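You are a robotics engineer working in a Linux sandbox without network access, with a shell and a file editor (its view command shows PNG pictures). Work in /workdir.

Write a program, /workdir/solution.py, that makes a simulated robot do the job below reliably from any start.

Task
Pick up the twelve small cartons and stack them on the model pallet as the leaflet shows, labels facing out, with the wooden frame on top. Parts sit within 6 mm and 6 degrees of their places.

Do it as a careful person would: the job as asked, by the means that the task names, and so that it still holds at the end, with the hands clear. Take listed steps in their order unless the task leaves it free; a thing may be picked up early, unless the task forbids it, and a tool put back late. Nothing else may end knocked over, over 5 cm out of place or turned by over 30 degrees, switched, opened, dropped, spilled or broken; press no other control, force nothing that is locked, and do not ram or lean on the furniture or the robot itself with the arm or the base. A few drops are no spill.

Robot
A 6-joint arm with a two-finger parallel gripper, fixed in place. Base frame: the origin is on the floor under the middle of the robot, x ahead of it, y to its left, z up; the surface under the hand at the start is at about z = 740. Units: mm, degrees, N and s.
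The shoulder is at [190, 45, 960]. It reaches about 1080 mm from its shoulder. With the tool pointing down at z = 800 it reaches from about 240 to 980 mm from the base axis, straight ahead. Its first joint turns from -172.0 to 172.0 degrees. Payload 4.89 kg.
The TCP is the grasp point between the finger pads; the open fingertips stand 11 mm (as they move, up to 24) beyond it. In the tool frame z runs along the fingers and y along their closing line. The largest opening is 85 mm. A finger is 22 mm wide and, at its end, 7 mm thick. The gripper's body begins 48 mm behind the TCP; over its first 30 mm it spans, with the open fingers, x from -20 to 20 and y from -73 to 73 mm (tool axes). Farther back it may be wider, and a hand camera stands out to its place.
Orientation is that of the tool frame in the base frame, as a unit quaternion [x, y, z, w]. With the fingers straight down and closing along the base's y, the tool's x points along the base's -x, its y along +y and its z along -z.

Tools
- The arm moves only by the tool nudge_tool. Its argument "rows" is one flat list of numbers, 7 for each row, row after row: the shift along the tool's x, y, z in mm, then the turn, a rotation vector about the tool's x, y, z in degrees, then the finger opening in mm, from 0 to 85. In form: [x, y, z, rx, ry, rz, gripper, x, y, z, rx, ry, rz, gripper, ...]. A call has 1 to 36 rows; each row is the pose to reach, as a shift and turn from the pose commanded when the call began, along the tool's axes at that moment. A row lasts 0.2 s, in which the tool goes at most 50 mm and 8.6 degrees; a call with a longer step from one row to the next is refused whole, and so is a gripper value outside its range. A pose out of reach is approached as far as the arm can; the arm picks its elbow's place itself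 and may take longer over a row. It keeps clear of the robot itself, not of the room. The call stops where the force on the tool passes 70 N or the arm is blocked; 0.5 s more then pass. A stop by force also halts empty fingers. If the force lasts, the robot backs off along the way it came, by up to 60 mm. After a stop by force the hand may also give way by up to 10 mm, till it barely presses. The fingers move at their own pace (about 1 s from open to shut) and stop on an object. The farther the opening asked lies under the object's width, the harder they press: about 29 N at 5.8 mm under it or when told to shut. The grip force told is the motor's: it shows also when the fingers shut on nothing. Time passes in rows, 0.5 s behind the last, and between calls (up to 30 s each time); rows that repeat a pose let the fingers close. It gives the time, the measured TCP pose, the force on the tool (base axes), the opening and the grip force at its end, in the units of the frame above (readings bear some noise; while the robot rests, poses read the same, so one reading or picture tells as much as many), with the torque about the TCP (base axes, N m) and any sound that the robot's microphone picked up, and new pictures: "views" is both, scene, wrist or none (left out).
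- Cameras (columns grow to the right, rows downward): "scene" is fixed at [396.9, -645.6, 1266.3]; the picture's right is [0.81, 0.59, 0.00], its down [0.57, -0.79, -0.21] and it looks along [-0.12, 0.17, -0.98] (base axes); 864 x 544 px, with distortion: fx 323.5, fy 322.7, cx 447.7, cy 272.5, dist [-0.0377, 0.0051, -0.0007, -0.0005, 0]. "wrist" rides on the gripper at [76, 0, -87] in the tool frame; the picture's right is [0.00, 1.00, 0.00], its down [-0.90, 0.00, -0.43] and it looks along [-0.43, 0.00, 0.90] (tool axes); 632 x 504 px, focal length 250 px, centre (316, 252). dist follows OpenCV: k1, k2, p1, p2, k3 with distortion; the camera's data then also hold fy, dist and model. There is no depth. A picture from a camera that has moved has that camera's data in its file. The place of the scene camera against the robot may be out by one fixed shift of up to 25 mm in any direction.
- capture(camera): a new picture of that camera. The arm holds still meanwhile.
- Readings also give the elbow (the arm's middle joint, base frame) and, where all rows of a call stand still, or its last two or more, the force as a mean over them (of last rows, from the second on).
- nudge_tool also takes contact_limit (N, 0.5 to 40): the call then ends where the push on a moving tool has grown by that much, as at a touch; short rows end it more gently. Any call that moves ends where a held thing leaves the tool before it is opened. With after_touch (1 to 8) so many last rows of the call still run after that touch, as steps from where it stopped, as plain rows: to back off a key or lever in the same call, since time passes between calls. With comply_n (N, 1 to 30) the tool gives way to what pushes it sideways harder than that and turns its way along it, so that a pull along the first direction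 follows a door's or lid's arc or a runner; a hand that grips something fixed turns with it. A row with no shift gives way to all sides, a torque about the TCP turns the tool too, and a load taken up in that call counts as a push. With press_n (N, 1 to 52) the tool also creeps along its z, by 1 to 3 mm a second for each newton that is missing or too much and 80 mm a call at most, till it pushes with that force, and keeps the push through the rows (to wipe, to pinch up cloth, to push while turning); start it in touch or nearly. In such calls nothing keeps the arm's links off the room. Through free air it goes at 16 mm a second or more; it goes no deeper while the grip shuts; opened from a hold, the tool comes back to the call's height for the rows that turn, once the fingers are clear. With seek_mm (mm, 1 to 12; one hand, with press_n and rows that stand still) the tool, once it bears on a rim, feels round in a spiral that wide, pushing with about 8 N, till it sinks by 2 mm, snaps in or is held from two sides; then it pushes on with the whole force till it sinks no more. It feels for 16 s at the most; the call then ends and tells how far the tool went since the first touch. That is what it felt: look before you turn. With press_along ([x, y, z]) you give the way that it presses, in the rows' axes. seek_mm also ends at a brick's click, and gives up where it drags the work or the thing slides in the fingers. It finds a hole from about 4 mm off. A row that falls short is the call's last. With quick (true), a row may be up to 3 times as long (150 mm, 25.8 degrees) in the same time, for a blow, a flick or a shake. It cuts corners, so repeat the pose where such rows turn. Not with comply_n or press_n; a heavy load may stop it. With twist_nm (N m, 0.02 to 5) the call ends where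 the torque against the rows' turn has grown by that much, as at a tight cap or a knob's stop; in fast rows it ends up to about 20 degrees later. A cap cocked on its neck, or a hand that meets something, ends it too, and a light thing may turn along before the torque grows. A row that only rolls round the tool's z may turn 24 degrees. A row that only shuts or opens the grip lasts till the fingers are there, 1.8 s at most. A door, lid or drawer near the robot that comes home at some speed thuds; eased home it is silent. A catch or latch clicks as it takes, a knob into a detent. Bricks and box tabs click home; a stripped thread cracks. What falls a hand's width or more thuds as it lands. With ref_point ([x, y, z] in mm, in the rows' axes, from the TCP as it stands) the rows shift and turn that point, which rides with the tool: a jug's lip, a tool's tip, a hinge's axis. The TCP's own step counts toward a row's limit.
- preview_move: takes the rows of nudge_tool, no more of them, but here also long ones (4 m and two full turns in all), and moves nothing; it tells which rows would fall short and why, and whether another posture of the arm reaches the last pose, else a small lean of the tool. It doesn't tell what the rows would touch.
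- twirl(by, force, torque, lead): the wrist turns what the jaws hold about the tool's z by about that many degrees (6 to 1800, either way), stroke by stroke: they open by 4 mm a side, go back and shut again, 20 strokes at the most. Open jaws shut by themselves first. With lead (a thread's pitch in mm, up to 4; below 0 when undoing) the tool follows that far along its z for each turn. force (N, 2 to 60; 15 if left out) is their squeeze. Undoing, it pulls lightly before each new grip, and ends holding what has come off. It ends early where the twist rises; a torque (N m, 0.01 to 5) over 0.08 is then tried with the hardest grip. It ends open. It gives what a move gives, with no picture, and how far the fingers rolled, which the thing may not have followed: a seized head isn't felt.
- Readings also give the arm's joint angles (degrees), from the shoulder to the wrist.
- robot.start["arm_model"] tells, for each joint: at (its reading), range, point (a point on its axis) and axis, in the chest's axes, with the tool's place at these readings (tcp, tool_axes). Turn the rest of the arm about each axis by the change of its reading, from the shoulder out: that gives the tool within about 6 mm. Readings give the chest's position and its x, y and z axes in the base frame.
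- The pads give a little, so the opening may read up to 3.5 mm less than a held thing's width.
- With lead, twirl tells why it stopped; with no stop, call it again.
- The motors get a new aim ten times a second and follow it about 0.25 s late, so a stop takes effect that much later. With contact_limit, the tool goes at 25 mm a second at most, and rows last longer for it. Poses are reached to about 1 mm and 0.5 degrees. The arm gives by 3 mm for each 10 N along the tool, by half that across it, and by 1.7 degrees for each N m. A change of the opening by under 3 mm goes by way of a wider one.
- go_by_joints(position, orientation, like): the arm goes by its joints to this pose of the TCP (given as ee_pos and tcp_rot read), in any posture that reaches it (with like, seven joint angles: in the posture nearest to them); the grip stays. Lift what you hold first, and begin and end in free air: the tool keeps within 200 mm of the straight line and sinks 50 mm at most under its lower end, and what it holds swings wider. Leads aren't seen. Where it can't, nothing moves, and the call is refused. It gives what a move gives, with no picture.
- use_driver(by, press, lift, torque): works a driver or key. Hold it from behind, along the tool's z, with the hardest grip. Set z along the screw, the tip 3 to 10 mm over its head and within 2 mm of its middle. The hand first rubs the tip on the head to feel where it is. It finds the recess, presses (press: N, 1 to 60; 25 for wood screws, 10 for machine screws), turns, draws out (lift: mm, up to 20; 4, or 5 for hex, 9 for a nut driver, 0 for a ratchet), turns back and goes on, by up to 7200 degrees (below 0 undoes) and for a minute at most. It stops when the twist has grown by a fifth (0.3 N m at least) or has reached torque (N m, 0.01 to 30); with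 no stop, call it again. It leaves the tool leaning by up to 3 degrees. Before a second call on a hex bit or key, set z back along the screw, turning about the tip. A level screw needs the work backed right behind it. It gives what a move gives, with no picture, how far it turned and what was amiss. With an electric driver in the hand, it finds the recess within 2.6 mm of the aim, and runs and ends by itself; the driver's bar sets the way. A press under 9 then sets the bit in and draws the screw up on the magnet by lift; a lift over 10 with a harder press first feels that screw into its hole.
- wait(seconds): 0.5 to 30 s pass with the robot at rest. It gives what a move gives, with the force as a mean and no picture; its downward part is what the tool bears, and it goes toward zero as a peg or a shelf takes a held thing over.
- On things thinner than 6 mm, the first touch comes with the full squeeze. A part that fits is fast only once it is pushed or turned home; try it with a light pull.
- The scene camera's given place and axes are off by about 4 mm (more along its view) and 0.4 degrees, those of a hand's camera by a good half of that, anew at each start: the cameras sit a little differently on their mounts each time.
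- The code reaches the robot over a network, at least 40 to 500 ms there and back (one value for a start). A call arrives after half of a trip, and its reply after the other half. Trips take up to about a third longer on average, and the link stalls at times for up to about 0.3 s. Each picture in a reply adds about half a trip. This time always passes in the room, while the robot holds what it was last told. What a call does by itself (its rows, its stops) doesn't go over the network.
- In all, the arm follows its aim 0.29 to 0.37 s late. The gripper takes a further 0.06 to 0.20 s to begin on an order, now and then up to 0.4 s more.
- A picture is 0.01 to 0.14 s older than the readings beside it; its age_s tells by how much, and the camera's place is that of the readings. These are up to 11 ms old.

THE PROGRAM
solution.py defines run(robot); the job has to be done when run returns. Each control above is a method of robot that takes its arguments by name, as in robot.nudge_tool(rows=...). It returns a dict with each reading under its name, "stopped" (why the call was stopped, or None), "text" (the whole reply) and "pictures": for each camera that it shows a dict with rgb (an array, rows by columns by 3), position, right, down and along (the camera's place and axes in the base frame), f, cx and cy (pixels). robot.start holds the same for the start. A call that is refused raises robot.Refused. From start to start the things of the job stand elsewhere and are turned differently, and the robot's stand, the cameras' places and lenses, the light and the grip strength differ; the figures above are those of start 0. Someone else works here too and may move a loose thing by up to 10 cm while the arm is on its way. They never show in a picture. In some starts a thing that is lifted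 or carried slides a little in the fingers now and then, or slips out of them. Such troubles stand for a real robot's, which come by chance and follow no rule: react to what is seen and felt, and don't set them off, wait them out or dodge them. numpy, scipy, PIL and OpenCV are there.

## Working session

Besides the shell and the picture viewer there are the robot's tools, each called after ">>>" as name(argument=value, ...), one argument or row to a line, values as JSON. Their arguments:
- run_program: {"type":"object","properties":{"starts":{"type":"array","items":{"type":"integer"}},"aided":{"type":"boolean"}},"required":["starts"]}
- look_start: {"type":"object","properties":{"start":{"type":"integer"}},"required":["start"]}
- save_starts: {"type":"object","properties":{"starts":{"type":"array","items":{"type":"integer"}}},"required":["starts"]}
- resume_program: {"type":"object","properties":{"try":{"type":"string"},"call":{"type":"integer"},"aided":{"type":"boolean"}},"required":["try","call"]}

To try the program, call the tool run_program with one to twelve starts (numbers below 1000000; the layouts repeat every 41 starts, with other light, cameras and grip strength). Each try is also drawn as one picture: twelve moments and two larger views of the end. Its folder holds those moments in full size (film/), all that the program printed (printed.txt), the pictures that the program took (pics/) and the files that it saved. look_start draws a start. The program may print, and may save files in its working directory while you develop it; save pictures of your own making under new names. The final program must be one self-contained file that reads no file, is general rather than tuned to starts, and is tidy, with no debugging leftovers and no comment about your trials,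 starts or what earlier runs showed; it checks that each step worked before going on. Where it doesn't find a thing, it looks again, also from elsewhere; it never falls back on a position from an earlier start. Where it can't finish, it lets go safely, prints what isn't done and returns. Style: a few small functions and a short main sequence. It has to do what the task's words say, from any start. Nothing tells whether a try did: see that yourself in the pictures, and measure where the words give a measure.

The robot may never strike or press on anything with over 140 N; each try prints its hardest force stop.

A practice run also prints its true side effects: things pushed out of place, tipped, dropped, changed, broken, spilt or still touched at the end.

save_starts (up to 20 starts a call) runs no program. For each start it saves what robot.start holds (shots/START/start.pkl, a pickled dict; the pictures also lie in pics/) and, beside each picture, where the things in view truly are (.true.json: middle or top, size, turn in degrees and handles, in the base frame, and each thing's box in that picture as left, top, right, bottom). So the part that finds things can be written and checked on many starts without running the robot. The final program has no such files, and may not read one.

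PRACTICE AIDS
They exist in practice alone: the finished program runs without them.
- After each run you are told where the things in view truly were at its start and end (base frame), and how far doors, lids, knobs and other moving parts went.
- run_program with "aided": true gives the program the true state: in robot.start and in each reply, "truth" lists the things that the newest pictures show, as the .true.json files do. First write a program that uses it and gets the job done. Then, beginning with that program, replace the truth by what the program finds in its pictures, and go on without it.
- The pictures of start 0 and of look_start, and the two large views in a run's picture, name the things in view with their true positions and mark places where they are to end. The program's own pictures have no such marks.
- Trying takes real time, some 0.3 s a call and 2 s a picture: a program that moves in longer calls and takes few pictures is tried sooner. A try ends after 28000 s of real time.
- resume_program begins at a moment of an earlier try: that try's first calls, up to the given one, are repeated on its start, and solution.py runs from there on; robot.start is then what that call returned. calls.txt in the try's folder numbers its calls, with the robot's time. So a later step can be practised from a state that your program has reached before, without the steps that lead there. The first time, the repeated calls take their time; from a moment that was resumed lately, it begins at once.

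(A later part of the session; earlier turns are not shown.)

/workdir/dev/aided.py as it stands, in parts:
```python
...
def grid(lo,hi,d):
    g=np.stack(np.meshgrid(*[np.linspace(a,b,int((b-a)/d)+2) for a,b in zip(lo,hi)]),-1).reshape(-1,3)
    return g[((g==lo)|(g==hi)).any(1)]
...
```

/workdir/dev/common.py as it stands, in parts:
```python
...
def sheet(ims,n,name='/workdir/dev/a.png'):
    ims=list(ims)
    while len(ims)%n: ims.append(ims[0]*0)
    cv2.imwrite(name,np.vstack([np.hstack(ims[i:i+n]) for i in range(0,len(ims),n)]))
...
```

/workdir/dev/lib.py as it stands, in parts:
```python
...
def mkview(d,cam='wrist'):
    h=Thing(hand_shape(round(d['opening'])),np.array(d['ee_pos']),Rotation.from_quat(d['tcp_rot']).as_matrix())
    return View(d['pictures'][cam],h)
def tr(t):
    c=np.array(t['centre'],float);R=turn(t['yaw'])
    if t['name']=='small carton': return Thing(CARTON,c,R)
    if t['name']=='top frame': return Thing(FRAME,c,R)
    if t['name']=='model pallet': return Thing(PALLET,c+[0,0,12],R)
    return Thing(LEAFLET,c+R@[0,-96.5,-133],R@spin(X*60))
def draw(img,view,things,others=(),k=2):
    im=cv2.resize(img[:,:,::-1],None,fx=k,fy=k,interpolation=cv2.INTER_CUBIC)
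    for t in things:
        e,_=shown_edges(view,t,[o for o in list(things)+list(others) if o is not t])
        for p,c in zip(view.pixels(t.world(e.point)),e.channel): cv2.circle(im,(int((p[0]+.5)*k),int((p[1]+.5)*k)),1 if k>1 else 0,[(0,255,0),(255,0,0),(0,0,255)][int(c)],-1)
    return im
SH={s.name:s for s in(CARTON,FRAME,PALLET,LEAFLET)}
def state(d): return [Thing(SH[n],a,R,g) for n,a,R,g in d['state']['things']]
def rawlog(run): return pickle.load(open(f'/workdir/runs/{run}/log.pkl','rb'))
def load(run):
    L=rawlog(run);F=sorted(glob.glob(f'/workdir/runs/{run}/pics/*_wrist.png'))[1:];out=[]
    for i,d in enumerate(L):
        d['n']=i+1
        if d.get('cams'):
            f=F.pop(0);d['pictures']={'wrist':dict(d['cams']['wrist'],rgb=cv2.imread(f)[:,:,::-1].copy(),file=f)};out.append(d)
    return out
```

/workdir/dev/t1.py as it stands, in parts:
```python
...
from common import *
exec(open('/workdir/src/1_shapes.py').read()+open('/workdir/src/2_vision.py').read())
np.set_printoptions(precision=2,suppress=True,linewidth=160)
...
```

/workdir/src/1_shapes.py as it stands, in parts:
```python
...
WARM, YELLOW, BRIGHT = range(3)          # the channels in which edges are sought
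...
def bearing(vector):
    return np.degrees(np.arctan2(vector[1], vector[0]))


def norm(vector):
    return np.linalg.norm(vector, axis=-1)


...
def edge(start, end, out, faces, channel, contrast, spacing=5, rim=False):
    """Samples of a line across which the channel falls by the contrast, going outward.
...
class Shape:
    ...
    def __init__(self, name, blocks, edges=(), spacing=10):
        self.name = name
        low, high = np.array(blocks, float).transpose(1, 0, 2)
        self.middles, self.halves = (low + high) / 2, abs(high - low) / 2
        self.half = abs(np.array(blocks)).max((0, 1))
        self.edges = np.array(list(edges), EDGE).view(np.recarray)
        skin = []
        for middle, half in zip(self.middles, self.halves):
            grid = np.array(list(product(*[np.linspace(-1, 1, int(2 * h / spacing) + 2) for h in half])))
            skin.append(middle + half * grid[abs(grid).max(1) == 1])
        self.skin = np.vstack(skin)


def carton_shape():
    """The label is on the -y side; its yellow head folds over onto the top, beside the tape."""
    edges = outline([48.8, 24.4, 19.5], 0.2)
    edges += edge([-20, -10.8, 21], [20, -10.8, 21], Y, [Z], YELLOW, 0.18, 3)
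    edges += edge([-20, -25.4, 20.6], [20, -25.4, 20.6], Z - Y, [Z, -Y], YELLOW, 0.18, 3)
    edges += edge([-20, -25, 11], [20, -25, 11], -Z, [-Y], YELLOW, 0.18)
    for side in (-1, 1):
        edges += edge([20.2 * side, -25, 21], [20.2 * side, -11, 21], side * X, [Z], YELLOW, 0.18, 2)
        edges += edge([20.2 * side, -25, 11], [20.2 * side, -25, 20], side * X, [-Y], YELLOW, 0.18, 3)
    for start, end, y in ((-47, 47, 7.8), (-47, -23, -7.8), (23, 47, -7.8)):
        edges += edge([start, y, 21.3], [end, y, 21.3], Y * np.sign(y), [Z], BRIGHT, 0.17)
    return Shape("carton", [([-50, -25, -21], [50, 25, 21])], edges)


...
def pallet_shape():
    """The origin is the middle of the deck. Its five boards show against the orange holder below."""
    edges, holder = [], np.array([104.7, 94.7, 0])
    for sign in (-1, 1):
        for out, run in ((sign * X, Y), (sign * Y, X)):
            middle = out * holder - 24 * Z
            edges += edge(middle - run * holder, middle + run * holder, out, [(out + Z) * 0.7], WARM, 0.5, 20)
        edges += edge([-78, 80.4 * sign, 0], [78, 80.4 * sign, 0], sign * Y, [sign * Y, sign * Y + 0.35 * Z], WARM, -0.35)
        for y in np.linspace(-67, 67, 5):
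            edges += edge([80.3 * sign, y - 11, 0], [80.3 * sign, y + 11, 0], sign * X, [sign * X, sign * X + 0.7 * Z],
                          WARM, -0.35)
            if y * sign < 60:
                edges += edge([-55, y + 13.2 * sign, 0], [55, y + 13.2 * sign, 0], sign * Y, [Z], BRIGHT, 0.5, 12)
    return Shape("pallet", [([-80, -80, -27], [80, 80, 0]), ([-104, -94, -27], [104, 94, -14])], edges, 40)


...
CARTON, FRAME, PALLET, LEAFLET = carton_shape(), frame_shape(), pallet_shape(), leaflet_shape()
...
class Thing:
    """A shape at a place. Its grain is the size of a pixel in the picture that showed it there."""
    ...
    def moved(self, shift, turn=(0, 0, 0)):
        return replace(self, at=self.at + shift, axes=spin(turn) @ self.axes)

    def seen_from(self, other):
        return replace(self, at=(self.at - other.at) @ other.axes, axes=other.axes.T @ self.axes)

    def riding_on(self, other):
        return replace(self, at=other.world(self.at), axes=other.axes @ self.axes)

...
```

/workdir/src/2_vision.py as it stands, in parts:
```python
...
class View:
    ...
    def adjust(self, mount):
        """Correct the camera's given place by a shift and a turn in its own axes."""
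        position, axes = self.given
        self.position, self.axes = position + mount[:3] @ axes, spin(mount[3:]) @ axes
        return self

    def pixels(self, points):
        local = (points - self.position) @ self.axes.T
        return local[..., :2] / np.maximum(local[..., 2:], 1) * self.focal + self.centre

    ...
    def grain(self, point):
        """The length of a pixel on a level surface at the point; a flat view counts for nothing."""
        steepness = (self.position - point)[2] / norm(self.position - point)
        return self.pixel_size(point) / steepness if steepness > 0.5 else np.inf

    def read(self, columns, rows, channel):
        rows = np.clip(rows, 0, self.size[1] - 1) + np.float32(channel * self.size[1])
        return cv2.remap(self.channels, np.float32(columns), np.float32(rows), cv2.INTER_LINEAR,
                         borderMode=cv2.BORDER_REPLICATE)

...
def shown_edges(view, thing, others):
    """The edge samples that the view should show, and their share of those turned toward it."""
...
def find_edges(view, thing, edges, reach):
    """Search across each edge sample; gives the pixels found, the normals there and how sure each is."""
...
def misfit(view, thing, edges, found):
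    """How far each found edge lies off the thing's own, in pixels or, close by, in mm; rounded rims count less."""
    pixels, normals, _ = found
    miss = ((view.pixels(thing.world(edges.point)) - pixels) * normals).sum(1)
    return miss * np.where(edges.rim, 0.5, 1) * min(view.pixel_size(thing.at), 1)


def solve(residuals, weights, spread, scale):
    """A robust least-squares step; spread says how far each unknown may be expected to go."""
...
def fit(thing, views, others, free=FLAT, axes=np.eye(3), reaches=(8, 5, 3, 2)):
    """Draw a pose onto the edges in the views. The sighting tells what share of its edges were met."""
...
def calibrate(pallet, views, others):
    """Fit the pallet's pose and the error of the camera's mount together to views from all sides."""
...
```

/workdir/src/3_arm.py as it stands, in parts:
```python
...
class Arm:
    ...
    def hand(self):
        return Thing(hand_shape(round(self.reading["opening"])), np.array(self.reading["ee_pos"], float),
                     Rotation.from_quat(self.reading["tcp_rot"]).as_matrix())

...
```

>>> run_program(
  starts=[0,4],
  aided=true,
)

```text
start 0: the program ran to its end; ended at 398 s after 198 calls; force stops 0; side effects: none; picture: runs/011_start0/film.png
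truly, at the start (base frame, mm): small carton middle [199.0, -432.0, 761.0], turned -70.0 degrees; small carton middle [136.0, -556.0, 761.0], turned -112.0 degrees; small carton middle [234.0, -645.0, 761.0], turned 45.0 degrees; small carton middle [291.0, -785.0, 761.0], turned -11.0 degrees; small carton middle [-11.0, -613.0, 761.0], turned 33.0 degrees; small carton middle [41.0, -713.0, 761.0], turned -100.0 degrees; small carton middle [122.0, -815.0, 761.0], turned -125.0 degrees; small carton middle [224.0, -923.0, 761.0], turned -93.0 degrees; small carton middle [401.0, -164.0, 761.0], turned 38.0 degrees; small carton middle [404.0, -282.0, 761.0], turned 63.0 degrees; small carton middle [565.0, -448.0, 761.0], turned -30.0 degrees; small carton middle [702.0, -396.0, 761.0], turned 58.0 degrees; top frame middle [625.0, -108.0, 748.0], turned 54.0 degrees; model pallet middle [357.0, -499.0, 755.0], turned -135.0 degrees
truly, at the end (base frame, mm): small carton middle [301.0, -516.0, 788.0], turned -45.0 degrees; small carton middle [374.0, -555.0, 788.0], turned 45.0 degrees; small carton middle [339.0, -443.0, 788.0], turned -135.0 degrees; small carton middle [301.0, -515.0, 872.0], turned -45.0 degrees; small carton middle [338.0, -445.0, 872.0], turned -135.0 degrees; small carton middle [302.0, -480.0, 830.0], turned -135.0 degrees; small carton middle [338.0, -551.0, 830.0], turned -45.0 degrees; small carton middle [415.0, -482.0, 872.0], turned 135.0 degrees; small carton middle [411.0, -518.0, 830.0], turned 45.0 degrees; small carton middle [412.0, -484.0, 788.0], turned 135.0 degrees; small carton middle [565.0, -448.0, 761.0], turned -30.0 degrees; small carton middle [376.0, -445.0, 830.0], turned 135.0 degrees; top frame middle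 [625.0, -108.0, 748.0], turned 54.0 degrees; model pallet middle [357.0, -499.0, 755.0], turned -135.0 degrees; leaflet middle [605.0, -733.0, 873.0], turned -133.0 degrees
row 1: the held thing left the tool; the commanded pose is now the measured one
PICK 89 185.6 carton [ 400.8 -164.4  771.8  217.6    0. ] 68 [ 0.  0. 13.] err [-0.2 -0.4 -2.2] -0.4 tilt 0/0
  held 95 [-0.9 -0.3  0.3] 0.6 err [ 0.1 -0.1 -2.2] 0.1 tilt 0/1
  put 100 True seen off [-1.3 -1.6  0. ] 0.3 grain 0.9 place err [ 1.   0.7 -2.2] 0.0 tilt 0/0
PICK 102 209.3 carton [ 701.6 -396.5  771.8  237.7    0. ] 68 [ 0.  0. 13.] err [-0.4 -0.5 -2.2] -0.3 tilt 0/0
  held 109 [-1.6  0.7  1.4] 0.3 err [-1.2 -0.2 -3.5] 0.0 tilt 0/1
  put 114 True seen off [ 0.2 -1.7  0. ] 0.5 grain 0.8 place err [-0.2  0.2 -2.2] 1.0 tilt 0/0
PICK 116 241.3 carton [  41.  -714.5  771.8   80.1    0. ] 68 [ 0.  0. 13.] err [-0.  -1.5 -2.2] 0.1 tilt 0/0
  held 122 [-0.5  0.8  1. ] 1.0 err [-1.2 -2.4 -3.4] 0.6 tilt 0/1
  put 127 True seen off [0.1 1.2 0. ] 0.0 grain 0.8 place err [ 0.2 -2.  -2.2] 0.0 tilt 0/0
  look 129  NEW carton[ 290.8 -787.9  758.8] err [ 0.8 -0.9 -2.2] -0.3 tilt 0/0 
PICK 129 265.1 carton [ 132.9 -799.5  771.8   55.5    0. ] 68 [-20.  -0.  13.] err [-0.4 -1.  -2.2] 0.5 tilt 0/0
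  held 135 [-1.9 -0.7  1.2] 1.3 err [ 1.8 -1.9 -3.1] 0.1 tilt 0/1
  put 140 True seen off [-0.9  2.1  0. ] 0.3 grain 0.9 place err [ 1.4 -3.5 -2.2] 0.0 tilt 0/0
PICK 142 288.6 carton [ 290.7 -787.8  771.8  168.7    0. ] 68 [ 0.  0. 13.] err [ 0.7 -0.8 -2.2] -0.3 tilt 0/0
  held 148 [-1.5 -0.6  0.6] 0.8 err [ 0.7 -1.9 -3.4] 0.3 tilt 1/1
  put 153 True seen off [-0.7  1.9  0. ] 0.3 grain 0.8 place err [ 1.2 -3.4 -2.2] 0.0 tilt 0/0
PICK 155 312.6 carton [  -6.9 -611.4  770.6   32.9  -25. ] 68 [ 0. -0. 13.] err [-0.5 -1.3 -2.2] -0.1 tilt 0/0
  held 162 [-0.6 -0.3  0.2] 0.7 err [ 1.3  1.1 -1.8] 0.1 tilt 0/1
  put 167 True seen off [-0.9 -1.   0. ] 0.1 grain 0.9 place err [ 1.4  0.2 -2.2] 0.0 tilt 0/0
PICK 169 342.3 carton [ 224.2 -919.1  770.6   87.3  -25. ] 68 [-0. -0. 13.] err [-0.  -1.6 -2.2] 0.3 tilt 0/0
  held 175 [-0.9  0.5  0.2] 1.8 err [-2.4  2.  -2.1] -0.1 tilt 0/2
  look 180 LOST carton[ 338.6 -445.8  869.8]  
  put 180 True seen off [ 2.4 -3.2  0. ] 0.1 grain 0.9 place err [-3.   2.  -2.2] 0.0 tilt 0/0
PICK 182 367.0 carton [ 414.4 -485.3  882.8  -44.8    0. ] 68 [ 0.  0. 13.] err [-0.6 -1.3 -2.2] 0.2 tilt 0/0
  held 188 [-2.7  1.   1. ] 1.1 err [-1.4 -2.8 -3.6] 0.2 tilt 0/1
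  put 190 False
  held 192 [ 1.5 -0.4  0.5] 0.2 err [-0.8 -0.2 -4.3] 0.2 tilt 1/0
  put 197 True seen off [ 2.8 -1.1  0. ] 0.3 grain 0.8 place err [-3.   0.  -2.2] 0.0 tilt 0/0
Not done
END 198 398.2 real 446 cpu 46

start 4: the program ran to its end; ended at 360 s after 171 calls; force stops 0; side effects: none; picture: runs/011_start4/film.png
truly, at the start (base frame, mm): small carton middle [262.0, -569.0, 761.0], turned 27.0 degrees; small carton middle [372.0, -688.0, 761.0], turned -62.0 degrees; small carton middle [564.0, -720.0, 761.0], turned 47.0 degrees; small carton middle [303.0, -978.0, 761.0], turned -142.0 degrees; small carton middle [91.0, -819.0, 761.0], turned -78.0 degrees; small carton middle [170.0, -705.0, 761.0], turned 33.0 degrees; small carton middle [266.0, -756.0, 761.0], turned -122.0 degrees; small carton middle [401.0, -867.0, 761.0], turned -64.0 degrees; small carton middle [529.0, -383.0, 761.0], turned 129.0 degrees; small carton middle [400.0, -436.0, 761.0], turned 7.0 degrees; small carton middle [642.0, -465.0, 761.0], turned -131.0 degrees; small carton middle [764.0, -507.0, 761.0], turned 162.0 degrees; top frame middle [735.0, -263.0, 748.0], turned -131.0 degrees
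truly, at the end (base frame, mm): small carton middle [516.0, -514.0, 830.0], turned 135.0 degrees; small carton middle [280.0, -900.0, 761.0], turned -138.0 degrees; small carton middle [482.0, -513.0, 872.0], turned -135.0 degrees; small carton middle [442.0, -587.0, 872.0], turned -45.0 degrees; small carton middle [479.0, -624.0, 830.0], turned -45.0 degrees; small carton middle [553.0, -587.0, 830.0], turned 45.0 degrees; small carton middle [482.0, -513.0, 788.0], turned -135.0 degrees; small carton middle [764.0, -507.0, 761.0], turned 162.0 degrees; top frame middle [735.0, -263.0, 748.0], turned -131.0 degrees; parts bin middle [371.0, -1220.0, 778.0], turned -132.0 degrees
 138.1 carton [ 627.5 -479.2  771.7   48.9    0. ] 68 [20.  0. 13.] err [-1.3  0.8 -2.3] -0.1 tilt 0/0
  held 68 [0.3 1.6 0.5] 0.8 err [-1.3  0.6 -2.9] 0.4 tilt 0/1
  put 73 True seen off [ 0.2 -0.8  0. ] 0.6 grain 0.8 place err [-1.   1.3 -2.3] 0.9 tilt 0/0
PICK 75 167.8 carton [ 528.4 -383.   771.7  128.5    0. ] 68 [ 0.  0. 13.] err [-0.6  0.  -2.3] -0.5 tilt 0/0
  held 81 [-1.7 -0.8  0.5] 1.2 err [-1.7  0.3 -2.8] -0.1 tilt 0/1
  put 86 True seen off [0.3 0.3 0. ] 0.0 grain 0.8 place err [-0.7  0.4 -2.3] -0.1 tilt 0/0
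PICK 88 192.3 carton [ 261.2 -568.9  771.7   27.3    0. ] 68 [ 0.  0. 13.] err [-0.8  0.1 -2.3] 0.3 tilt 0/0
  held 94 [0.7 0.  0.9] 1.3 err [-0.  -0.4 -2.6] -0.0 tilt 0/1
  put 99 True seen off [-0.5  0.5  0. ] 0.1 grain 0.8 place err [-0.8  0.  -2.3] -0.1 tilt 0/0
PICK 101 218.5 carton [ 265.1 -755.9  771.7   58.5    0. ] 68 [ 0.  0. 13.] err [-0.9  0.1 -2.3] 0.5 tilt 0/0
  held 107 [-2.2 -1.2  1. ] 1.2 err [-1.6 -0.2 -2.7] -0.2 tilt 1/2
  put 112 True seen off [1.3 1.8 0. ] 0.1 grain 0.8 place err [-2.4 -1.1 -2.3] -0.1 tilt 0/0
PICK 114 242.7 carton [ 387.5 -840.   771.7  116.     0. ] 68 [-30.   0.  13.] err [-0.3  0.  -2.3] 0.0 tilt 0/0
  held 120 [-1.4  0.3  1.6] 0.8 err [ 0.8 -0.4 -4. ] -0.4 tilt 0/1
  put 125 True seen off [-0.7  0.3  0. ] 0.3 grain 1.0 place err [ 0.7  0.3 -2.3] -0.1 tilt 0/0
PICK 127 267.3 carton [ 169.8 -704.4  771.7  212.9    0. ] 68 [ 0.  0. 13.] err [-0.2  0.6 -2.3] -0.1 tilt 0/0
  held 133 [-0.4  0.5  0.6] 1.2 err [ 0.7  0.6 -2.8] 0.4 tilt 0/1
  put 138 True seen off [-1.5  0.2  0. ] 0.4 grain 0.8 place err [ 0.5  0.6 -2.3] -0.1 tilt 0/0
PICK 140 292.3 carton [  90.8 -818.7  771.7  101.6    0. ] 68 [ 0.  0. 13.] err [-0.2  0.3 -2.3] -0.4 tilt 0/0
  held 146 [-2.4 -1.   0.7] 1.6 err [-2.  -0.6 -3.2] -0.1 tilt 1/2
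  put 151 True seen off [1. 1. 0.] 0.4 grain 0.8 place err [-2.2 -0.9 -2.3] -0.1 tilt 0/0
PUSH 153 321.2 carton [ 302.4 -980.9  806.2  103.9  -30. ] 0 [-14.4  88.8   0. ] err [-1.   0.5 -2.3] -0.4 tilt 0/0
  look 160  NEW carton[ 287.9 -893.1  758.7] err [-1.1 -0.1 -2.3] -0.3 tilt 0/0 
PICK 162 345.1 carton [ 291.8 -889.5  770.5  217.6   25. ] 68 [ 0. -0. 13.] err [-1.5  0.2 -2.3] -0.4 tilt 0/0
  # 167 354.1 put/put/visit [292.7, -888.9, 844.6] 39.9 [0.1, 0.1, -0.4] ['stopped in row 1: the held thing left the tool; the commanded pose is now the measured one']
Trying anew: stopped in row 1: the held thing left the tool; the commanded pose is now the measured one
Not done
END 171 360.1 real 402 cpu 56
```

```bash
cd /workdir; head -c 3800 runs/011_start0/printed.txt; echo ......; head -c 2000 runs/011_start4/printed.txt
```

```text
  look 3 [ 311.6 -566.7 1089.3  114.     0.2] lost 0 new 12
  look 5 [ 382.9 -724.7 1092.7  114.    -0.3] lost 0 new 1
  look 7 [  76.1 -618.4 1087.5   91.9    0.2] lost 0 new 0
  look 9 [ 243.2 -400.1 1094.1  114.1   -0.1] lost 0 new 2
  look 11 [ 507.9 -431.8 1084.   136.    -0.1] lost 0 new 1
  look 13 [ 427.8 -467.7  910.4  120.8   -0. ] lost 0 new 0
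  look 15 [ 393.  -484.6  883.    20.7  -25. ] lost 0 new 0
  look 17 [ 313.1 -516.3  889.7   20.9   15.2] lost 0 new 0
  look 19 [ 293.9 -554.   885.5  120.4    0.1] lost 0 new 0
  look 21 [ 393.2 -467.2  888.2  221.1   15.3] lost 0 new 0
  look 23 [ 331.4 -521.9  884.5  220.8  -25. ] lost 0 new 0
CAL 23 [ 357.1 -499.7  764.8] 45.01 mount [1.3, 1.32, 0.42, -0.13, 0.28, -0.01] err [ 0.1 -0.7 -2.2] 0.0 tilt 0/0 [13, 1, 1]
PICK 25 60.3 carton [ 199.4 -433.2  771.8  109.9    0. ] 68 [ 0.  0. 13.] err [ 0.4 -1.2 -2.2] -0.1 tilt 0/0
  held 31 [-0.3 -0.3  0.5] 0.7 err [ 1.5 -1.  -2.3] -0.1 tilt 0/1
  put 36 True seen off [-0.7 -0.2  0. ] 0.3 grain 0.8 place err [ 1.2 -0.4 -2.2] 0.0 tilt 0/0
PICK 38 83.7 carton [ 234.4 -646.9  771.8   45.5    0. ] 68 [ 0.  0. 13.] err [ 0.4 -1.9 -2.2] 0.5 tilt 0/0
  held 45 [ 0.9 -0.4  1.3] 0.4 err [ 0.4  0.2 -3.5] 0.1 tilt 0/0
  put 50 True seen off [-0.2  0.9  0. ] 0.3 grain 0.8 place err [ 0.4 -1.8 -2.2] 0.0 tilt 0/0
PICK 52 110.0 carton [ 404.4 -282.7  771.8  243.5    0. ] 68 [ 0.  0. 13.] err [ 0.4 -0.7 -2.2] 0.5 tilt 0/0
  held 59 [-1.   0.7  0.6] 0.2 err [-0.8  0.3 -2.9] -0.1 tilt 0/1
  put 64 True seen off [-0.1 -3.2  0. ] 0.2 grain 0.8 place err [-0.   2.  -2.2] 0.0 tilt 0/0
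PICK 66 142.3 carton [ 128.6 -575.8  771.8   67.8    0. ] 68 [20.  0. 13.] err [ 0.2 -1.3 -2.2] -0.2 tilt 0/0
  held 72 [ 1.5 -0.   2.1] 4.5 err [ 0.8  0.  -2.5] -0.1 tilt 4/4
  put 77 True seen off [-0.3 -1.7  0. ] 0.1 grain 0.8 place err [ 0.8  0.5 -2.2] 0.0 tilt 0/0
PICK 79 168.4 carton [ 291.9 -785.8  771.8  168.9    0. ] 68 [ 0.  0. 13.] err [ 0.9 -0.8 -2.2] -0.1 tilt 0/0
  # 84 176.9 put/put/visit [292.4, -786.4, 845.0] 40.5 [0.4, 0.0, 0.8] ['stopped in row 1: the held thing left the tool; the commanded pose is now the measured one']
Trying anew: stopped in row 1: the held thing left the tool; the commanded pose is now the measured one
PICK 89 185.6 carton [ 400.8 -164.4  771.8  217.6    0. ] 68 [ 0.  0. 13.] err [-0.2 -0.4 -2.2] -0.4 tilt 0/0
  held 95 [-0.9 -0.3  0.3] 0.6 err [ 0.1 -0.1 -2.2] 0.1 tilt 0/1
  put 100 True seen off [-1.3 -1.6  0. ] 0.3 grain 0.9 place err [ 1.   0.7 -2.2] 0.0 tilt 0/0
PICK 102 209.3 carton [ 701.6 -396.5  771.8  237.7    0. ] 68 [ 0.  0. 13.] err [-0.4 -0.5 -2.2] -0.3 tilt 0/0
  held 109 [-1.6  0.7  1.4] 0.3 err [-1.2 -0.2 -3.5] 0.0 tilt 0/1
  put 114 True seen off [ 0.2 -1.7  0. ] 0.5 grain 0.8 place err [-0.2  0.2 -2.2] 1.0 tilt 0/0
PICK 116 241.3 carton [  41.  -714.5  771.8   80.1    0. ] 68 [ 0.  0. 13.] err [-0.  -1.5 -2.2] 0.1 tilt 0/0
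  held 122 [-0.5  0.8  1. ] 1.0 err [-1.2 -2.4 -3.4] 0.6 tilt 0/1
  put 127 True seen off [0.1 1.2 0. ] 0.0 grain 0.8 place err [ 0.2 -2.  -2.2] 0.0 tilt 0/0
  look 129  NEW carton[ 290.8 -787.9  758.8] err [ 0.8 -0.9 -2.2] -0.3 tilt 0/0 
PICK 129 265.1 carton [ 132.9 -799.5  771.8   55.5    0. ] 68 [-20.  -0.  13.] err [-0.4 -1.  -2.2] 0.5 tilt 0/0
  held 135 [-1.9 -0.7  1.2] 1.3 err [ 1.8 -1.9 -3.1] 0.1 tilt 0/1
  put 140 True seen off [-0.9  2.1  0. ] 0.3 grain 0.9 place err [ 1.4 -3.5 -2.2] 0.0 tilt 0/0
PICK 142 288.6 carton [ 290.7 -787.8  771.8  168.7    0. ] 68 [ 0.  0. 13.] err [ 0.7 -0.8 -2.2] -0.3 tilt 0/0
  held 148 [-1.5 -0.6  0.6] 0.8 err [ 0.7 -1.9 -3.4] 0.3 tilt 1/1
  put 153 True seen off [-0.7  1.9  0. ] 0.3 grain 0.8 place err [ 1.2 -3.4 -2.2] 0.0 tilt 0/0
PICK 155 312.6 carton [  -6.9 -611.4  770.6   32.9  -25. ] 68 [ 0. -0. 13.] err [-0.5 -1.3 -2.2] -0.1 tilt 0/0
  held 162 [-0.......
  look 3 [  82.1 -618.8 1089.7   92.3   -0.2] lost 0 new 9
  look 5 [ 313.7 -566.9 1090.8  113.6    0.3] lost 0 new 5
  look 7 [ 504.6 -430.8 1088.   136.2   -0. ] lost 0 new 2
  look 9 [ 573.  -529.4  908.6  127.8    0. ] lost 0 new 0
  look 11 [ 531.3 -552.   881.8   27.8  -24.9] lost 0 new 0
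  look 13 [ 460.2 -591.2  889.3   27.6   15. ] lost 0 new 0
  look 15 [ 446.9 -630.6  887.1  128.     0.1] lost 0 new 0
  look 17 [ 533.6 -533.3  888.5  227.6   15. ] lost 0 new 0
  look 19 [ 476.6 -595.7  883.   227.9  -24.9] lost 0 new 0
CAL 19 [ 497.4 -568.8  764.7] 44.93 mount [-4.36, -1.04, 3.37, 0.29, -0.08, 0.23] err [-0.6  0.2 -2.3] -0.1 tilt 0/0 [13, 1, 1]
PICK 21 57.6 carton [ 562.6 -719.3  771.7  227.1    0. ] 68 [ 0.  0. 13.] err [-1.4  0.7 -2.3] 0.1 tilt 0/0
  held 27 [0.5 0.3 0.7] 0.9 err [-0.4  1.  -2.8] 0.3 tilt 0/1
  put 32 True seen off [-0.9  0.4  0. ] 0.0 grain 0.8 place err [ 0.5  0.6 -2.3] -0.1 tilt 0/0
PICK 34 83.1 carton [ 398.9 -435.2  771.7  187.2    0. ] 68 [ 0.  0. 13.] err [-1.1  0.8 -2.3] 0.2 tilt 0/0
  held 40 [-2.3 -0.6  0.9] 1.3 err [-1.8 -0.9 -2.6] -0.2 tilt 0/1
  put 45 True seen off [1.3 1.9 0. ] 0.2 grain 0.8 place err [-2.2 -0.9 -2.3] -0.1 tilt 0/0
PICK 47 109.3 carton [ 371.9 -687.8  771.7  117.4    0. ] 68 [ 0.  0. 13.] err [-0.1  0.2 -2.3] -0.6 tilt 0/0
  held 54 [-2.5  0.3  1.3] 0.5 err [-1.1  0.9 -4.1] -0.3 tilt 1/1
  put 59 True seen off [ 0.9 -0.4  0. ] 0.1 grain 0.8 place err [-1.7  0.8 -2.3] -0.1 tilt 0/0
PICK 61 138.1 carton [ 627.5 -479.2  771.7   48.9    0. ] 68 [20.  0. 13.] err [-1.3  0.8 -2.3] -0.1 tilt 0/0
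  held 68 [0.3 1.6 0.5] 0.8 err [-1.3  0.6 -2.9] 0.4 tilt 0/1
  put 73 True seen off [ 0.2 -0.8  0. ] 0.6 grain 0.8 place err [-1.   1.3 -2.3] 0.9 tilt 0/0
PICK 75 167.8 carton [ 528.4 -383.   771.7  128.5    0. ] 68 [ 0.  0. 13.] err [-0.6  0.  -2.3] -0.5 tilt 0/0
  held 81 [-1.7 -0.8  0.5] 1.2 err [-1.7  0.3 -2.8] -0.1 tilt 0/1
  put 86 True seen off [0.3 0.3 0. ] 0.0 grain 0.8 place err [-0.7  0.4 -2.3] -0.1 tilt 0/0
```

View /workdir/runs/011_start0/film.png

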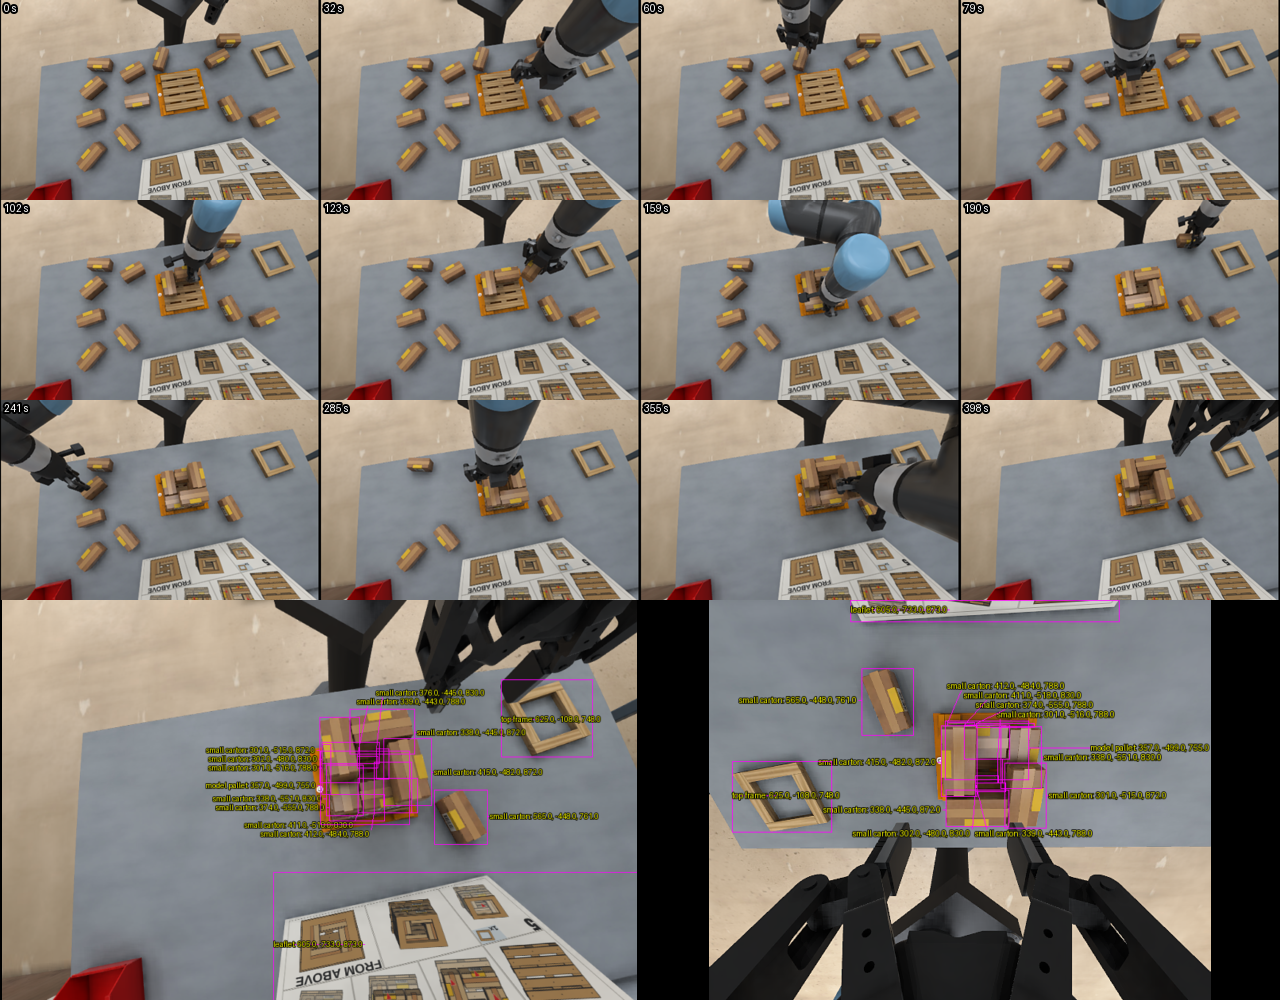

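```bash
cd /workdir/dev; cat > t6.py <<'E'
from lib import *
for run in sys.argv[1:]:
    R=rawlog(run);L=load(run)
    TT={}
    for d in L[:11]:
        for t in d['truth']: TT[tuple(t['centre'])]=tr(t)
    seen=set();ims=[]
    for d in L[:11]:
        for t in state(R[d['n']]):
            k=[x for x in TT.values() if x.shape is t.shape]
            e=min(norm(x.at-t.at) for x in k) if k else -1
            key=tuple((t.at[:2]/20).round())
            if (e>15 or t.shape is LEAFLET) and key not in seen:
                seen.add(key);v=mkview(d);O=[x for x in state(R[d['n']]) if norm(x.at-t.at)>1];s=fit(t,[v],O);print(run,d['n'],t.shape.name,t.at,bearing(t.axes[:,0]),e,s.match,s.shown,s.thing.grain)
                if e>15:
                    im=draw(d['pictures']['wrist']['rgb'],v,[t],O,k=1);cv2.circle(im,tuple(v.pixels(t.at).astype(int)),40,(255,0,255));ims.append(im)
    print([(t.shape.name[0],*t.at.round().astype(int).tolist()) for t in state(R[-1])])
    if ims: sheet(ims,min(3,len(ims)),f'a_{run}.png')
E
rm a_*; python t6.py 011_start0 011_start4; ls a_*
```

```text
011_start0 3 leaflet [ 533.16 -665.56  740.  ] -132.87994675954124 2.059668991951132 1.0 1.0 2.5842356298972033
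[('p', 357, -500, 765), ('c', 566, -449, 759), ('c', 566, -449, 759), ('l', 533, -666, 738), ('f', 624, -109, 746), ('c', 301, -518, 786), ('c', 339, -444, 786), ('c', 412, -485, 786), ('c', 374, -556, 786), ('c', 411, -519, 828), ('c', 376, -446, 828), ('c', 303, -481, 828), ('c', 339, -552, 828), ('c', 301, -515, 870), ('c', 415, -483, 870)]
011_start4 7 leaflet [ 756.07 -648.06  740.  ] -132.81093618090026 104.36018427529974 0.7249828582914004 0.6444444444444445 3.280689563677633
[('p', 497, -569, 765), ('c', 764, -507, 759), ('c', 764, -507, 759), ('f', 737, -260, 746), ('l', 756, -648, 738), ('c', 442, -586, 786), ('c', 481, -512, 786), ('c', 553, -552, 786), ('c', 515, -624, 786), ('c', 552, -586, 828), ('c', 515, -514, 828), ('c', 444, -549, 828), ('c', 479, -623, 828), ('c', 441, -586, 870), ('c', 481, -513, 870)]
a_011_start4.png
```

```bash
cd /workdir/dev; cat > t7.py <<'E'
from lib import *
ims=[]
for run in sys.argv[1:]:
    R=rawlog(run);L=load(run)
    for d in L:
        st=d['state']
        if not st['held']: continue
        v=mkview(d).adjust(st['mount']);h=v.hand[0];T=state(d);H=Thing(SH[st['held'][0]],*st['held'][1:]).riding_on(h)
        s=fit(H,[v],T,np.array([1,1,1,0,1,0]),h.axes)
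        x=min([t for t in d['truth'] if t['name']=='small carton'],key=lambda t:norm(t['centre']-H.at))
        P=[t for t in T if t.shape is PALLET][0];pt=[t for e in L for t in e['truth'] if t['name']=='model pallet'][0];bias=P.at-tr(pt).at
        e,_=shown_edges(v,s.thing,T);f=find_edges(v,s.thing,e,0);m=misfit(v,s.thing,e,f)
        rel=s.thing.seen_from(h)
        print(d['n'],'m%.2f'%s.match,'rel',rel.at,'pitch %.1f'%np.degrees(np.arcsin(rel.axes[2,0])),'err',(s.thing.at-bias-x['centre'])@h.axes,x['tilt'],'label side',round(rel.axes[1,1]),[int((e.channel==c).sum()) for c in range(3)])
        if d['n'] in(40,146,54,27) and run.endswith('4'): ims.append(draw(d['pictures']['wrist']['rgb'],v,[s.thing],T,k=2)[:800,300:950])
if ims: sheet(ims,4)
E
python t7.py 011_start4 011_start0
```

```text
27 m0.99 rel [ 0.14  0.34 14.74] pitch -0.9 err [0.41 0.66 0.56] 0 label side 1 [24, 32, 29]
40 m1.00 rel [-2.34 -0.61 13.99] pitch -1.3 err [-1.65 -0.09  0.3 ] 0 label side 1 [14, 31, 27]
54 m0.94 rel [-3.18  0.34 14.84] pitch -0.8 err [-0.85 -0.2   1.76] 1 label side 1 [16, 32, 27]
68 m0.91 rel [20.81  1.6  14.46] pitch -1.0 err [0.19 0.81 0.61] 0 label side 1 [22, 40, 29]
81 m0.89 rel [-1.25 -0.77 15.04] pitch 1.3 err [-0.68 -0.85  0.55] 0 label side -1 [21, 40, 29]
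94 m0.96 rel [ 0.58  0.04 15.26] pitch 1.5 err [-0.83 -0.03  0.26] 0 label side -1 [15, 32, 29]
107 m0.97 rel [-1.76 -1.17 15.18] pitch -0.9 err [-1.02 -0.41  0.38] 1 label side 1 [20, 30, 29]
120 m0.96 rel [-31.35   0.26  14.78] pitch 0.7 err [-1.4   0.6   1.75] 0 label side 1 [14, 31, 18]
133 m0.95 rel [ 0.08  0.5  14.79] pitch -1.2 err [-0.66  1.2   0.5 ] 0 label side 1 [18, 32, 29]
146 m0.99 rel [-1.57 -1.   14.71] pitch -1.4 err [-1.49 -0.44  0.92] 1 label side 1 [18, 30, 27]
31 m0.94 rel [-0.85 -0.27 14.79] pitch -0.5 err [-1.22  0.68  0.12] 0 label side 1 [18, 32, 25]
45 m1.00 rel [ 1.78 -0.36 15.59] pitch 0.3 err [-0.82  0.35  1.32] 0 label side -1 [14, 33, 27]
59 m0.94 rel [-1.11  0.66 11.99] pitch -0.3 err [-1.38 -0.03  0.72] 0 label side 1 [16, 40, 23]
72 m0.96 rel [21.92 -0.05 13.92] pitch -4.2 err [-1.01 -0.01  0.35] 4 label side 1 [16, 38, 29]
95 m0.91 rel [-1.48 -0.26 13.79] pitch -0.6 err [-0.42  0.37  0.01] 0 label side 1 [21, 32, 25]
109 m0.81 rel [-1.51  0.69 14.86] pitch -0.6 err [-1.24  0.6   1.29] 0 label side 1 [21, 40, 25]
122 m0.95 rel [-1.02  0.76 12.64] pitch -1.2 err [-2.18  0.28  1.26] 0 label side 1 [22, 38, 23]
135 m0.96 rel [-22.64  -0.72  14.82] pitch -1.4 err [-2.05  0.32  0.89] 0 label side 1 [10, 26, 18]
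148 m0.99 rel [-2.31 -0.57 13.18] pitch -1.1 err [-1.35 -0.45  1.22] 1 label side 1 [13, 31, 23]
162 m0.75 rel [-1.2  -0.33 13.43] pitch -24.3 err [-2.02  0.36  0.57] 0 label side -1 [39, 22, 17]
175 m0.63 rel [ 0.81  0.54 12.2 ] pitch 23.5 err [-3.37 -0.16  1.49] 0 label side 1 [30, 24, 18]
188 m0.94 rel [-2.26  0.97 15.11] pitch -1.1 err [-2.57  0.42  1.44] 0 label side 1 [18, 40, 25]
192 m0.75 rel [-0.81  0.56 15.64] pitch -0.9 err [-0.98  0.3   2.07] 1 label side 1 [20, 33, 27]
```

View /workdir/dev/a.png

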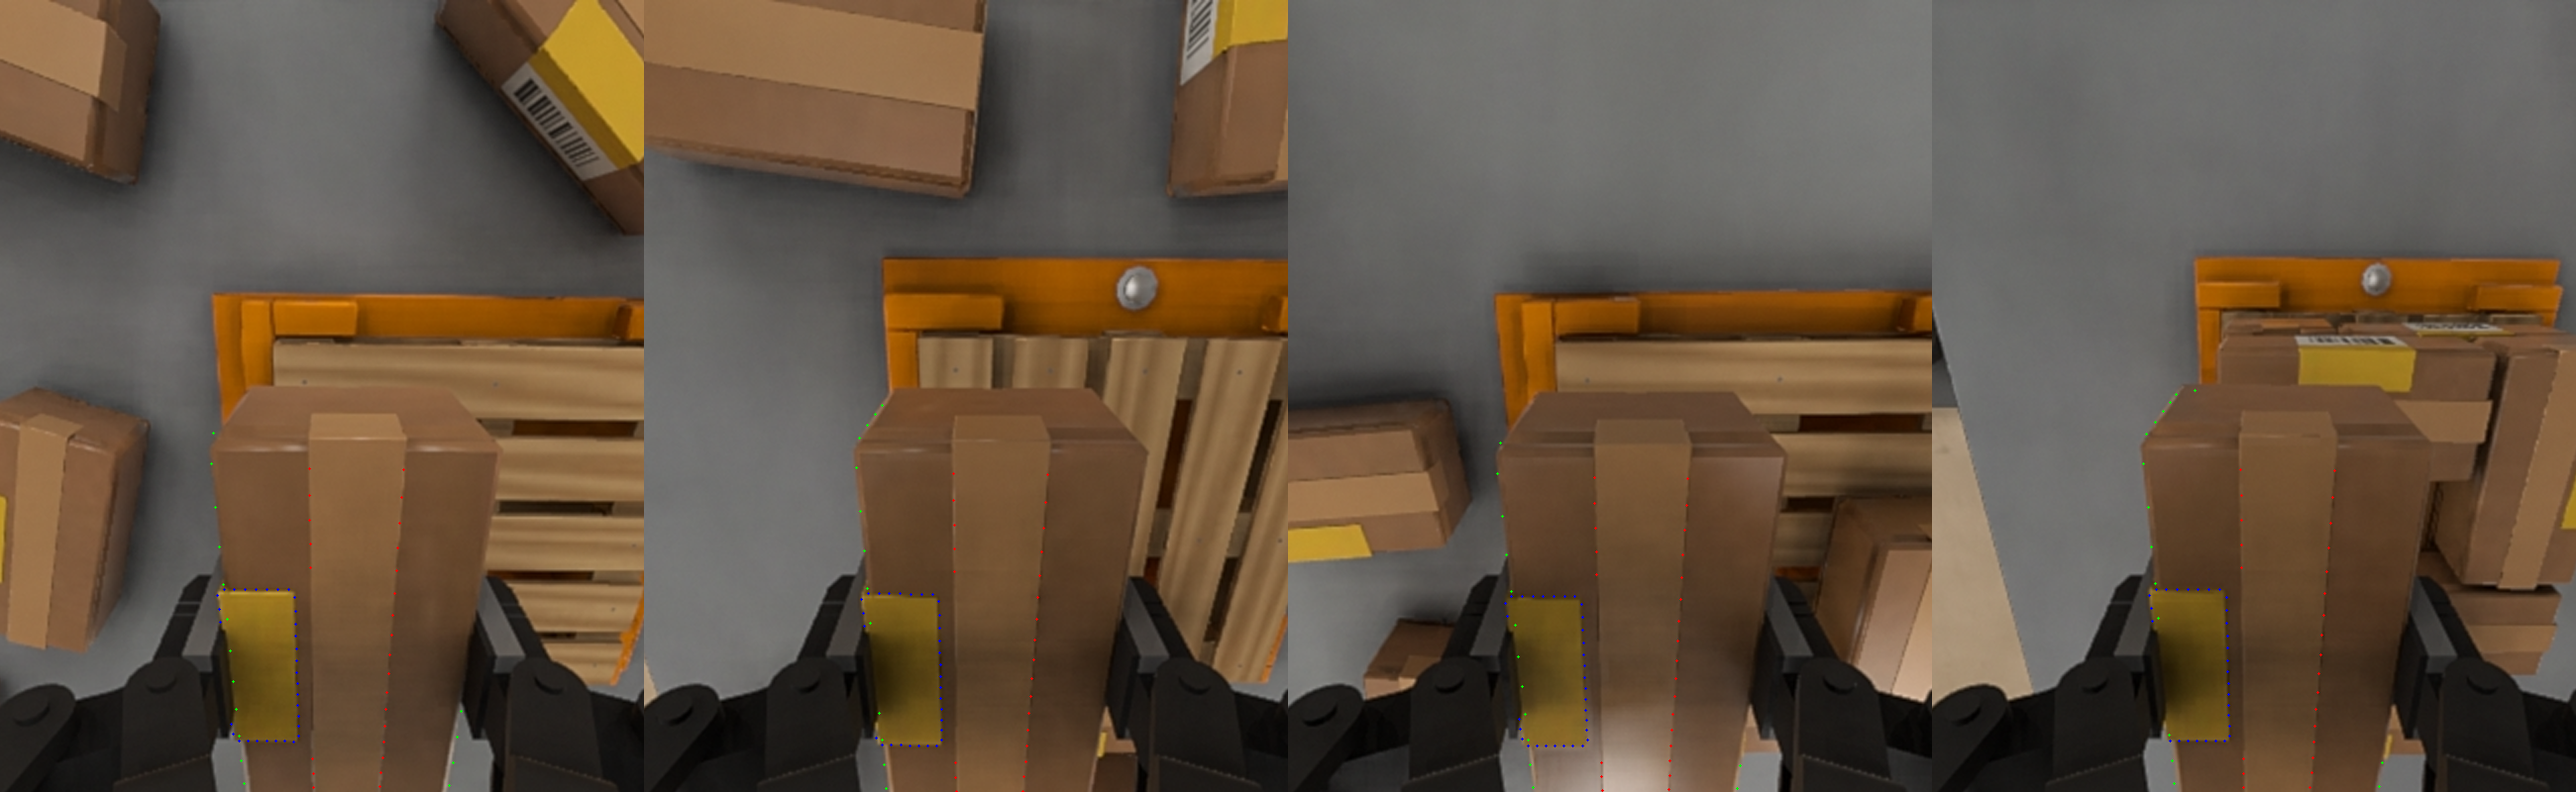

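```bash
cd /workdir; python - <<'E'
p='src/1_shapes.py';s=open(p).read()
s=s.replace("sign * Y, [Z], BRIGHT, 0.5, 12)","sign * Y, [Z, sign * Y], BRIGHT, 0.5, 8)")
s=s.replace('''side * X, [-Y], YELLOW, 0.18, 3)
''','''side * X, [-Y], YELLOW, 0.18, 3)
        edges += edge([50 * side, -6, 9], [50 * side, 6, 9], -Z, [side * X + 0.15 * Z], BRIGHT, 0.17, 1.5)
''')
s=s.replace("skin.append(middle + half * grid[abs(grid).max(1) == 1])","skin += [middle, middle + half * grid[abs(grid).max(1) == 1]]")
open(p,'w').write(s)
E
cd dev; cat > t5.py <<'E'
from lib import *
for run in ['010_start8','010_start31','010_start4','011_start0','011_start4']:
    L=load(run);cal=[d for d in L if 'measure' in d['tag']]
    T=state(cal[-1]);P=[t for t in T if t.shape is PALLET][0];O=[t for t in T if t is not P]
    V=[mkview(d) for d in cal];p,m,q=calibrate(P,V,O);print(run,p.at,bearing(p.axes[:,0]),m,q)
E
python t5.py
cat > t2.py <<'E'
from lib import *
def groups(shape):
    keys=[]
    for r in shape.edges:
        o=np.sign(r.out).astype(int).tolist()
        if r.rim: k=('rim',np.abs(o).tolist(),o[2],'hole' if shape is FRAME and abs(r.point[:2]).max()<53 else '')
        else: k=(int(r.channel),float(r.contrast),[abs(o[0]),o[1] if shape is CARTON else abs(o[1]),o[2]],np.abs(r.face).round(1).tolist())
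        keys.append(shape.name+str(k))
    return keys
G={};obs=[];poses={};mounts=[]
for run in sys.argv[1:]:
    L=load(run);m=L[-1]['state']['mount']+0;ri=len(mounts);mounts.append(m)
    for d in L:
        v=mkview(d).adjust(m);T=[tr(t).moved(Z*(L[-1]['state']['table']-740)) for t in d['truth']]
        for t,x in zip(T,d['truth']):
            if t.shape is LEAFLET or v.grain(t.at)>1.4 or x['tilt']>0: continue
            O=[o for o in T if o is not t]+[o for o in state(d) if o.shape is PALLET and t.shape is not PALLET]
            s=fit(t,[v],O);e,sh=shown_edges(v,s.thing,O)
            if sh<.5 or len(e)<15 or s.match<.6: continue
            f=find_edges(v,s.thing,e,3);t0=tr(x)
            k=poses.setdefault((run,t.shape.name,tuple(t0.at)),len(poses))
            ks=groups(t.shape);ix={(r.point.tobytes(),r.out.tobytes()):i for i,r in enumerate(t.shape.edges)}
            g=np.array([G.setdefault(ks[ix[r.point.tobytes(),r.out.tobytes()]],len(G)) for r in e])
            obs.append((ri,v,t0,k,e,f,g,norm(t.at-v.hand[0].at)<40))
nR,nP,nG=len(mounts),len(poses),len(G);a,b=9*nR,9*nR+4*nP;N=b+2*nG
def res(o,x):
    ri,v,t,k,e,f,g,held=o;mm=x[9*ri:9*ri+9];pp=x[a+4*k:a+4*k+4];gg=x[b:].reshape(-1,2)
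    v.adjust(mounts[ri]+mm[:6]);e=e.copy();rim=e.rim[:,None];fz=np.round(e.face)
    e.point+=np.where(rim,gg[g,:1]*e.face+gg[g,1:]*e.other_face,gg[g,:1]*e.out+gg[g,1:]*fz)
    return misfit(v,t.moved(mm[6:]*[1,1,0]+pp[:3]*[1,1,held],[0,0,pp[3]]),e,f)*f[2]
from scipy.sparse import coo_matrix,vstack
R0=[];J=[]
for o in obs:
    r0=res(o,np.zeros(N));R0.append(r0);j=np.zeros((len(r0),N))
    for i in [*range(9*o[0],9*o[0]+9),*range(a+4*o[3],a+4*o[3]+4),*[b+2*g+u for g in set(o[6]) for u in(0,1)]]:
        x=np.zeros(N);x[i]=.01;j[:,i]=(res(o,x)-r0)/.01
    J.append(coo_matrix(j))
J=vstack(J).tocsr();r0=np.concatenate(R0);pr=np.r_[[.1]*a,[1/.3**2]*(b-a),[.25]*(2*nG)];x=np.zeros(N)
for w in(3,1.5,.7,.5,.5,.5):
    W=1/(1+((r0+J@x)/w)**2);H=(J.T@J.multiply(W[:,None])).toarray()+np.diag(pr);x=np.linalg.solve(H,-J.T@(W*r0))
sd=np.sqrt(np.diag(np.linalg.inv(H)))*.5;r=r0+J@x;allg=np.concatenate([o[6] for o in obs]);sure=np.concatenate([o[5][2] for o in obs])
print(x[:a].reshape(-1,9))
for k,i in sorted(G.items()): print(k,x[b:].reshape(-1,2)[i],sd[b:].reshape(-1,2)[i],(allg==i).sum(),'sure %.2f'%sure[allg==i].mean(),'mad %.2f'%np.median(abs(r[(allg==i)&(sure>.5)])))
E
time python t2.py 011_start0 011_start4
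```

```text
010_start8 [ 427.86 -497.91  764.74] 45.64211766914097 [-0.72 -0.9   0.78  0.05 -0.22  0.56] 0.9392260084630288
010_start31 [ 464.04 -604.65  765.45] 45.26707660672633 [ 1.95  0.85 -2.9   0.24 -0.02  0.16] 0.944899463089517
010_start4 [ 497.5  -568.8   764.88] 44.63124536374966 [-4.16 -0.79  3.45  0.22  0.04 -0.06] 0.9359422817765117
011_start0 [ 357.13 -499.69  764.88] 45.00934379755564 [ 1.35  1.28  0.45 -0.13  0.29 -0.01] 0.9499214754719949
011_start4 [ 497.43 -568.83  765.07] 44.924437545499046 [-4.27 -0.81  3.34  0.24 -0.06  0.23] 0.9495832260104193
[[-0.42 -0.32 -0.48  0.12 -0.08 -0.04  0.09 -1.01  0.  ]
 [-0.35  0.41 -0.37 -0.05 -0.09  0.01 -0.82  0.48  0.  ]]
carton('rim', [0, 1, 1], -1, '') [0.45 0.27] [0.09 0.27] 406 sure 0.83 mad 0.10
carton('rim', [0, 1, 1], 1, '') [ 0.14 -1.69] [0.04 0.1 ] 1637 sure 0.98 mad 0.27
carton('rim', [1, 0, 1], -1, '') [0.47 0.42] [0.11 0.35] 310 sure 0.91 mad 0.07
carton('rim', [1, 0, 1], 1, '') [ 0.52 -1.91] [0.09 0.15] 555 sure 0.97 mad 0.26
carton('rim', [1, 1, 0], 0, '') [-0.4  -0.58] [0.07 0.07] 736 sure 0.95 mad 0.20
carton(1, 0.18, [0, -1, 1], [0.0, 0.0, 1.0]) [-0.15 -1.46] [0.03 0.08] 1691 sure 0.92 mad 0.22
carton(1, 0.18, [0, 0, -1], [0.0, 1.0, 0.0]) [1.11 0.25] [0.42 0.2 ] 113 sure 0.98 mad 0.13
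carton(1, 0.18, [0, 1, 0], [0.0, 0.0, 1.0]) [ 0.09 -1.66] [0.02 0.05] 2157 sure 1.00 mad 0.12
carton(1, 0.18, [1, 0, 0], [0.0, 0.0, 1.0]) [ 0.01 -1.58] [0.01 0.05] 2309 sure 0.99 mad 0.17
carton(1, 0.18, [1, 0, 0], [0.0, 1.0, 0.0]) [ 0.04 -0.03] [0.05 0.09] 86 sure 0.93 mad 0.17
carton(2, 0.17, [0, -1, 0], [0.0, 0.0, 1.0]) [-0.16 -1.52] [0.02 0.05] 1582 sure 1.00 mad 0.22
carton(2, 0.17, [0, 0, -1], [1.0, 0.0, 0.2]) [3.52 0.05] [0.17 0.07] 480 sure 1.00 mad 0.15
carton(2, 0.17, [0, 1, 0], [0.0, 0.0, 1.0]) [ 0.09 -1.6 ] [0.02 0.05] 3038 sure 1.00 mad 0.21
pallet(0, -0.35, [0, 1, 0], [0.0, 1.0, 0.0]) [-0.19 -0.19] [0.71 0.71] 248 sure 1.00 mad 0.17
pallet(0, -0.35, [1, 0, 0], [1.0, 0.0, 0.0]) [-0.26 -0.26] [0.71 0.71] 280 sure 0.94 mad 0.26
pallet(0, 0.5, [0, 1, 0], [0.0, 0.7, 0.7]) [ 1.18 -1.28] [0.32 0.27] 176 sure 1.00 mad 0.31
pallet(0, 0.5, [1, 0, 0], [0.7, 0.0, 0.7]) [ 3.   -2.86] [0.15 0.13] 169 sure 0.96 mad 0.11
pallet(2, 0.5, [0, 1, 0], [0.0, 0.0, 1.0]) [-0.01 -1.35] [0.03 0.13] 757 sure 0.99 mad 0.19
real	0m14.235s
user	0m13.953s
sys	0m0.583s
```

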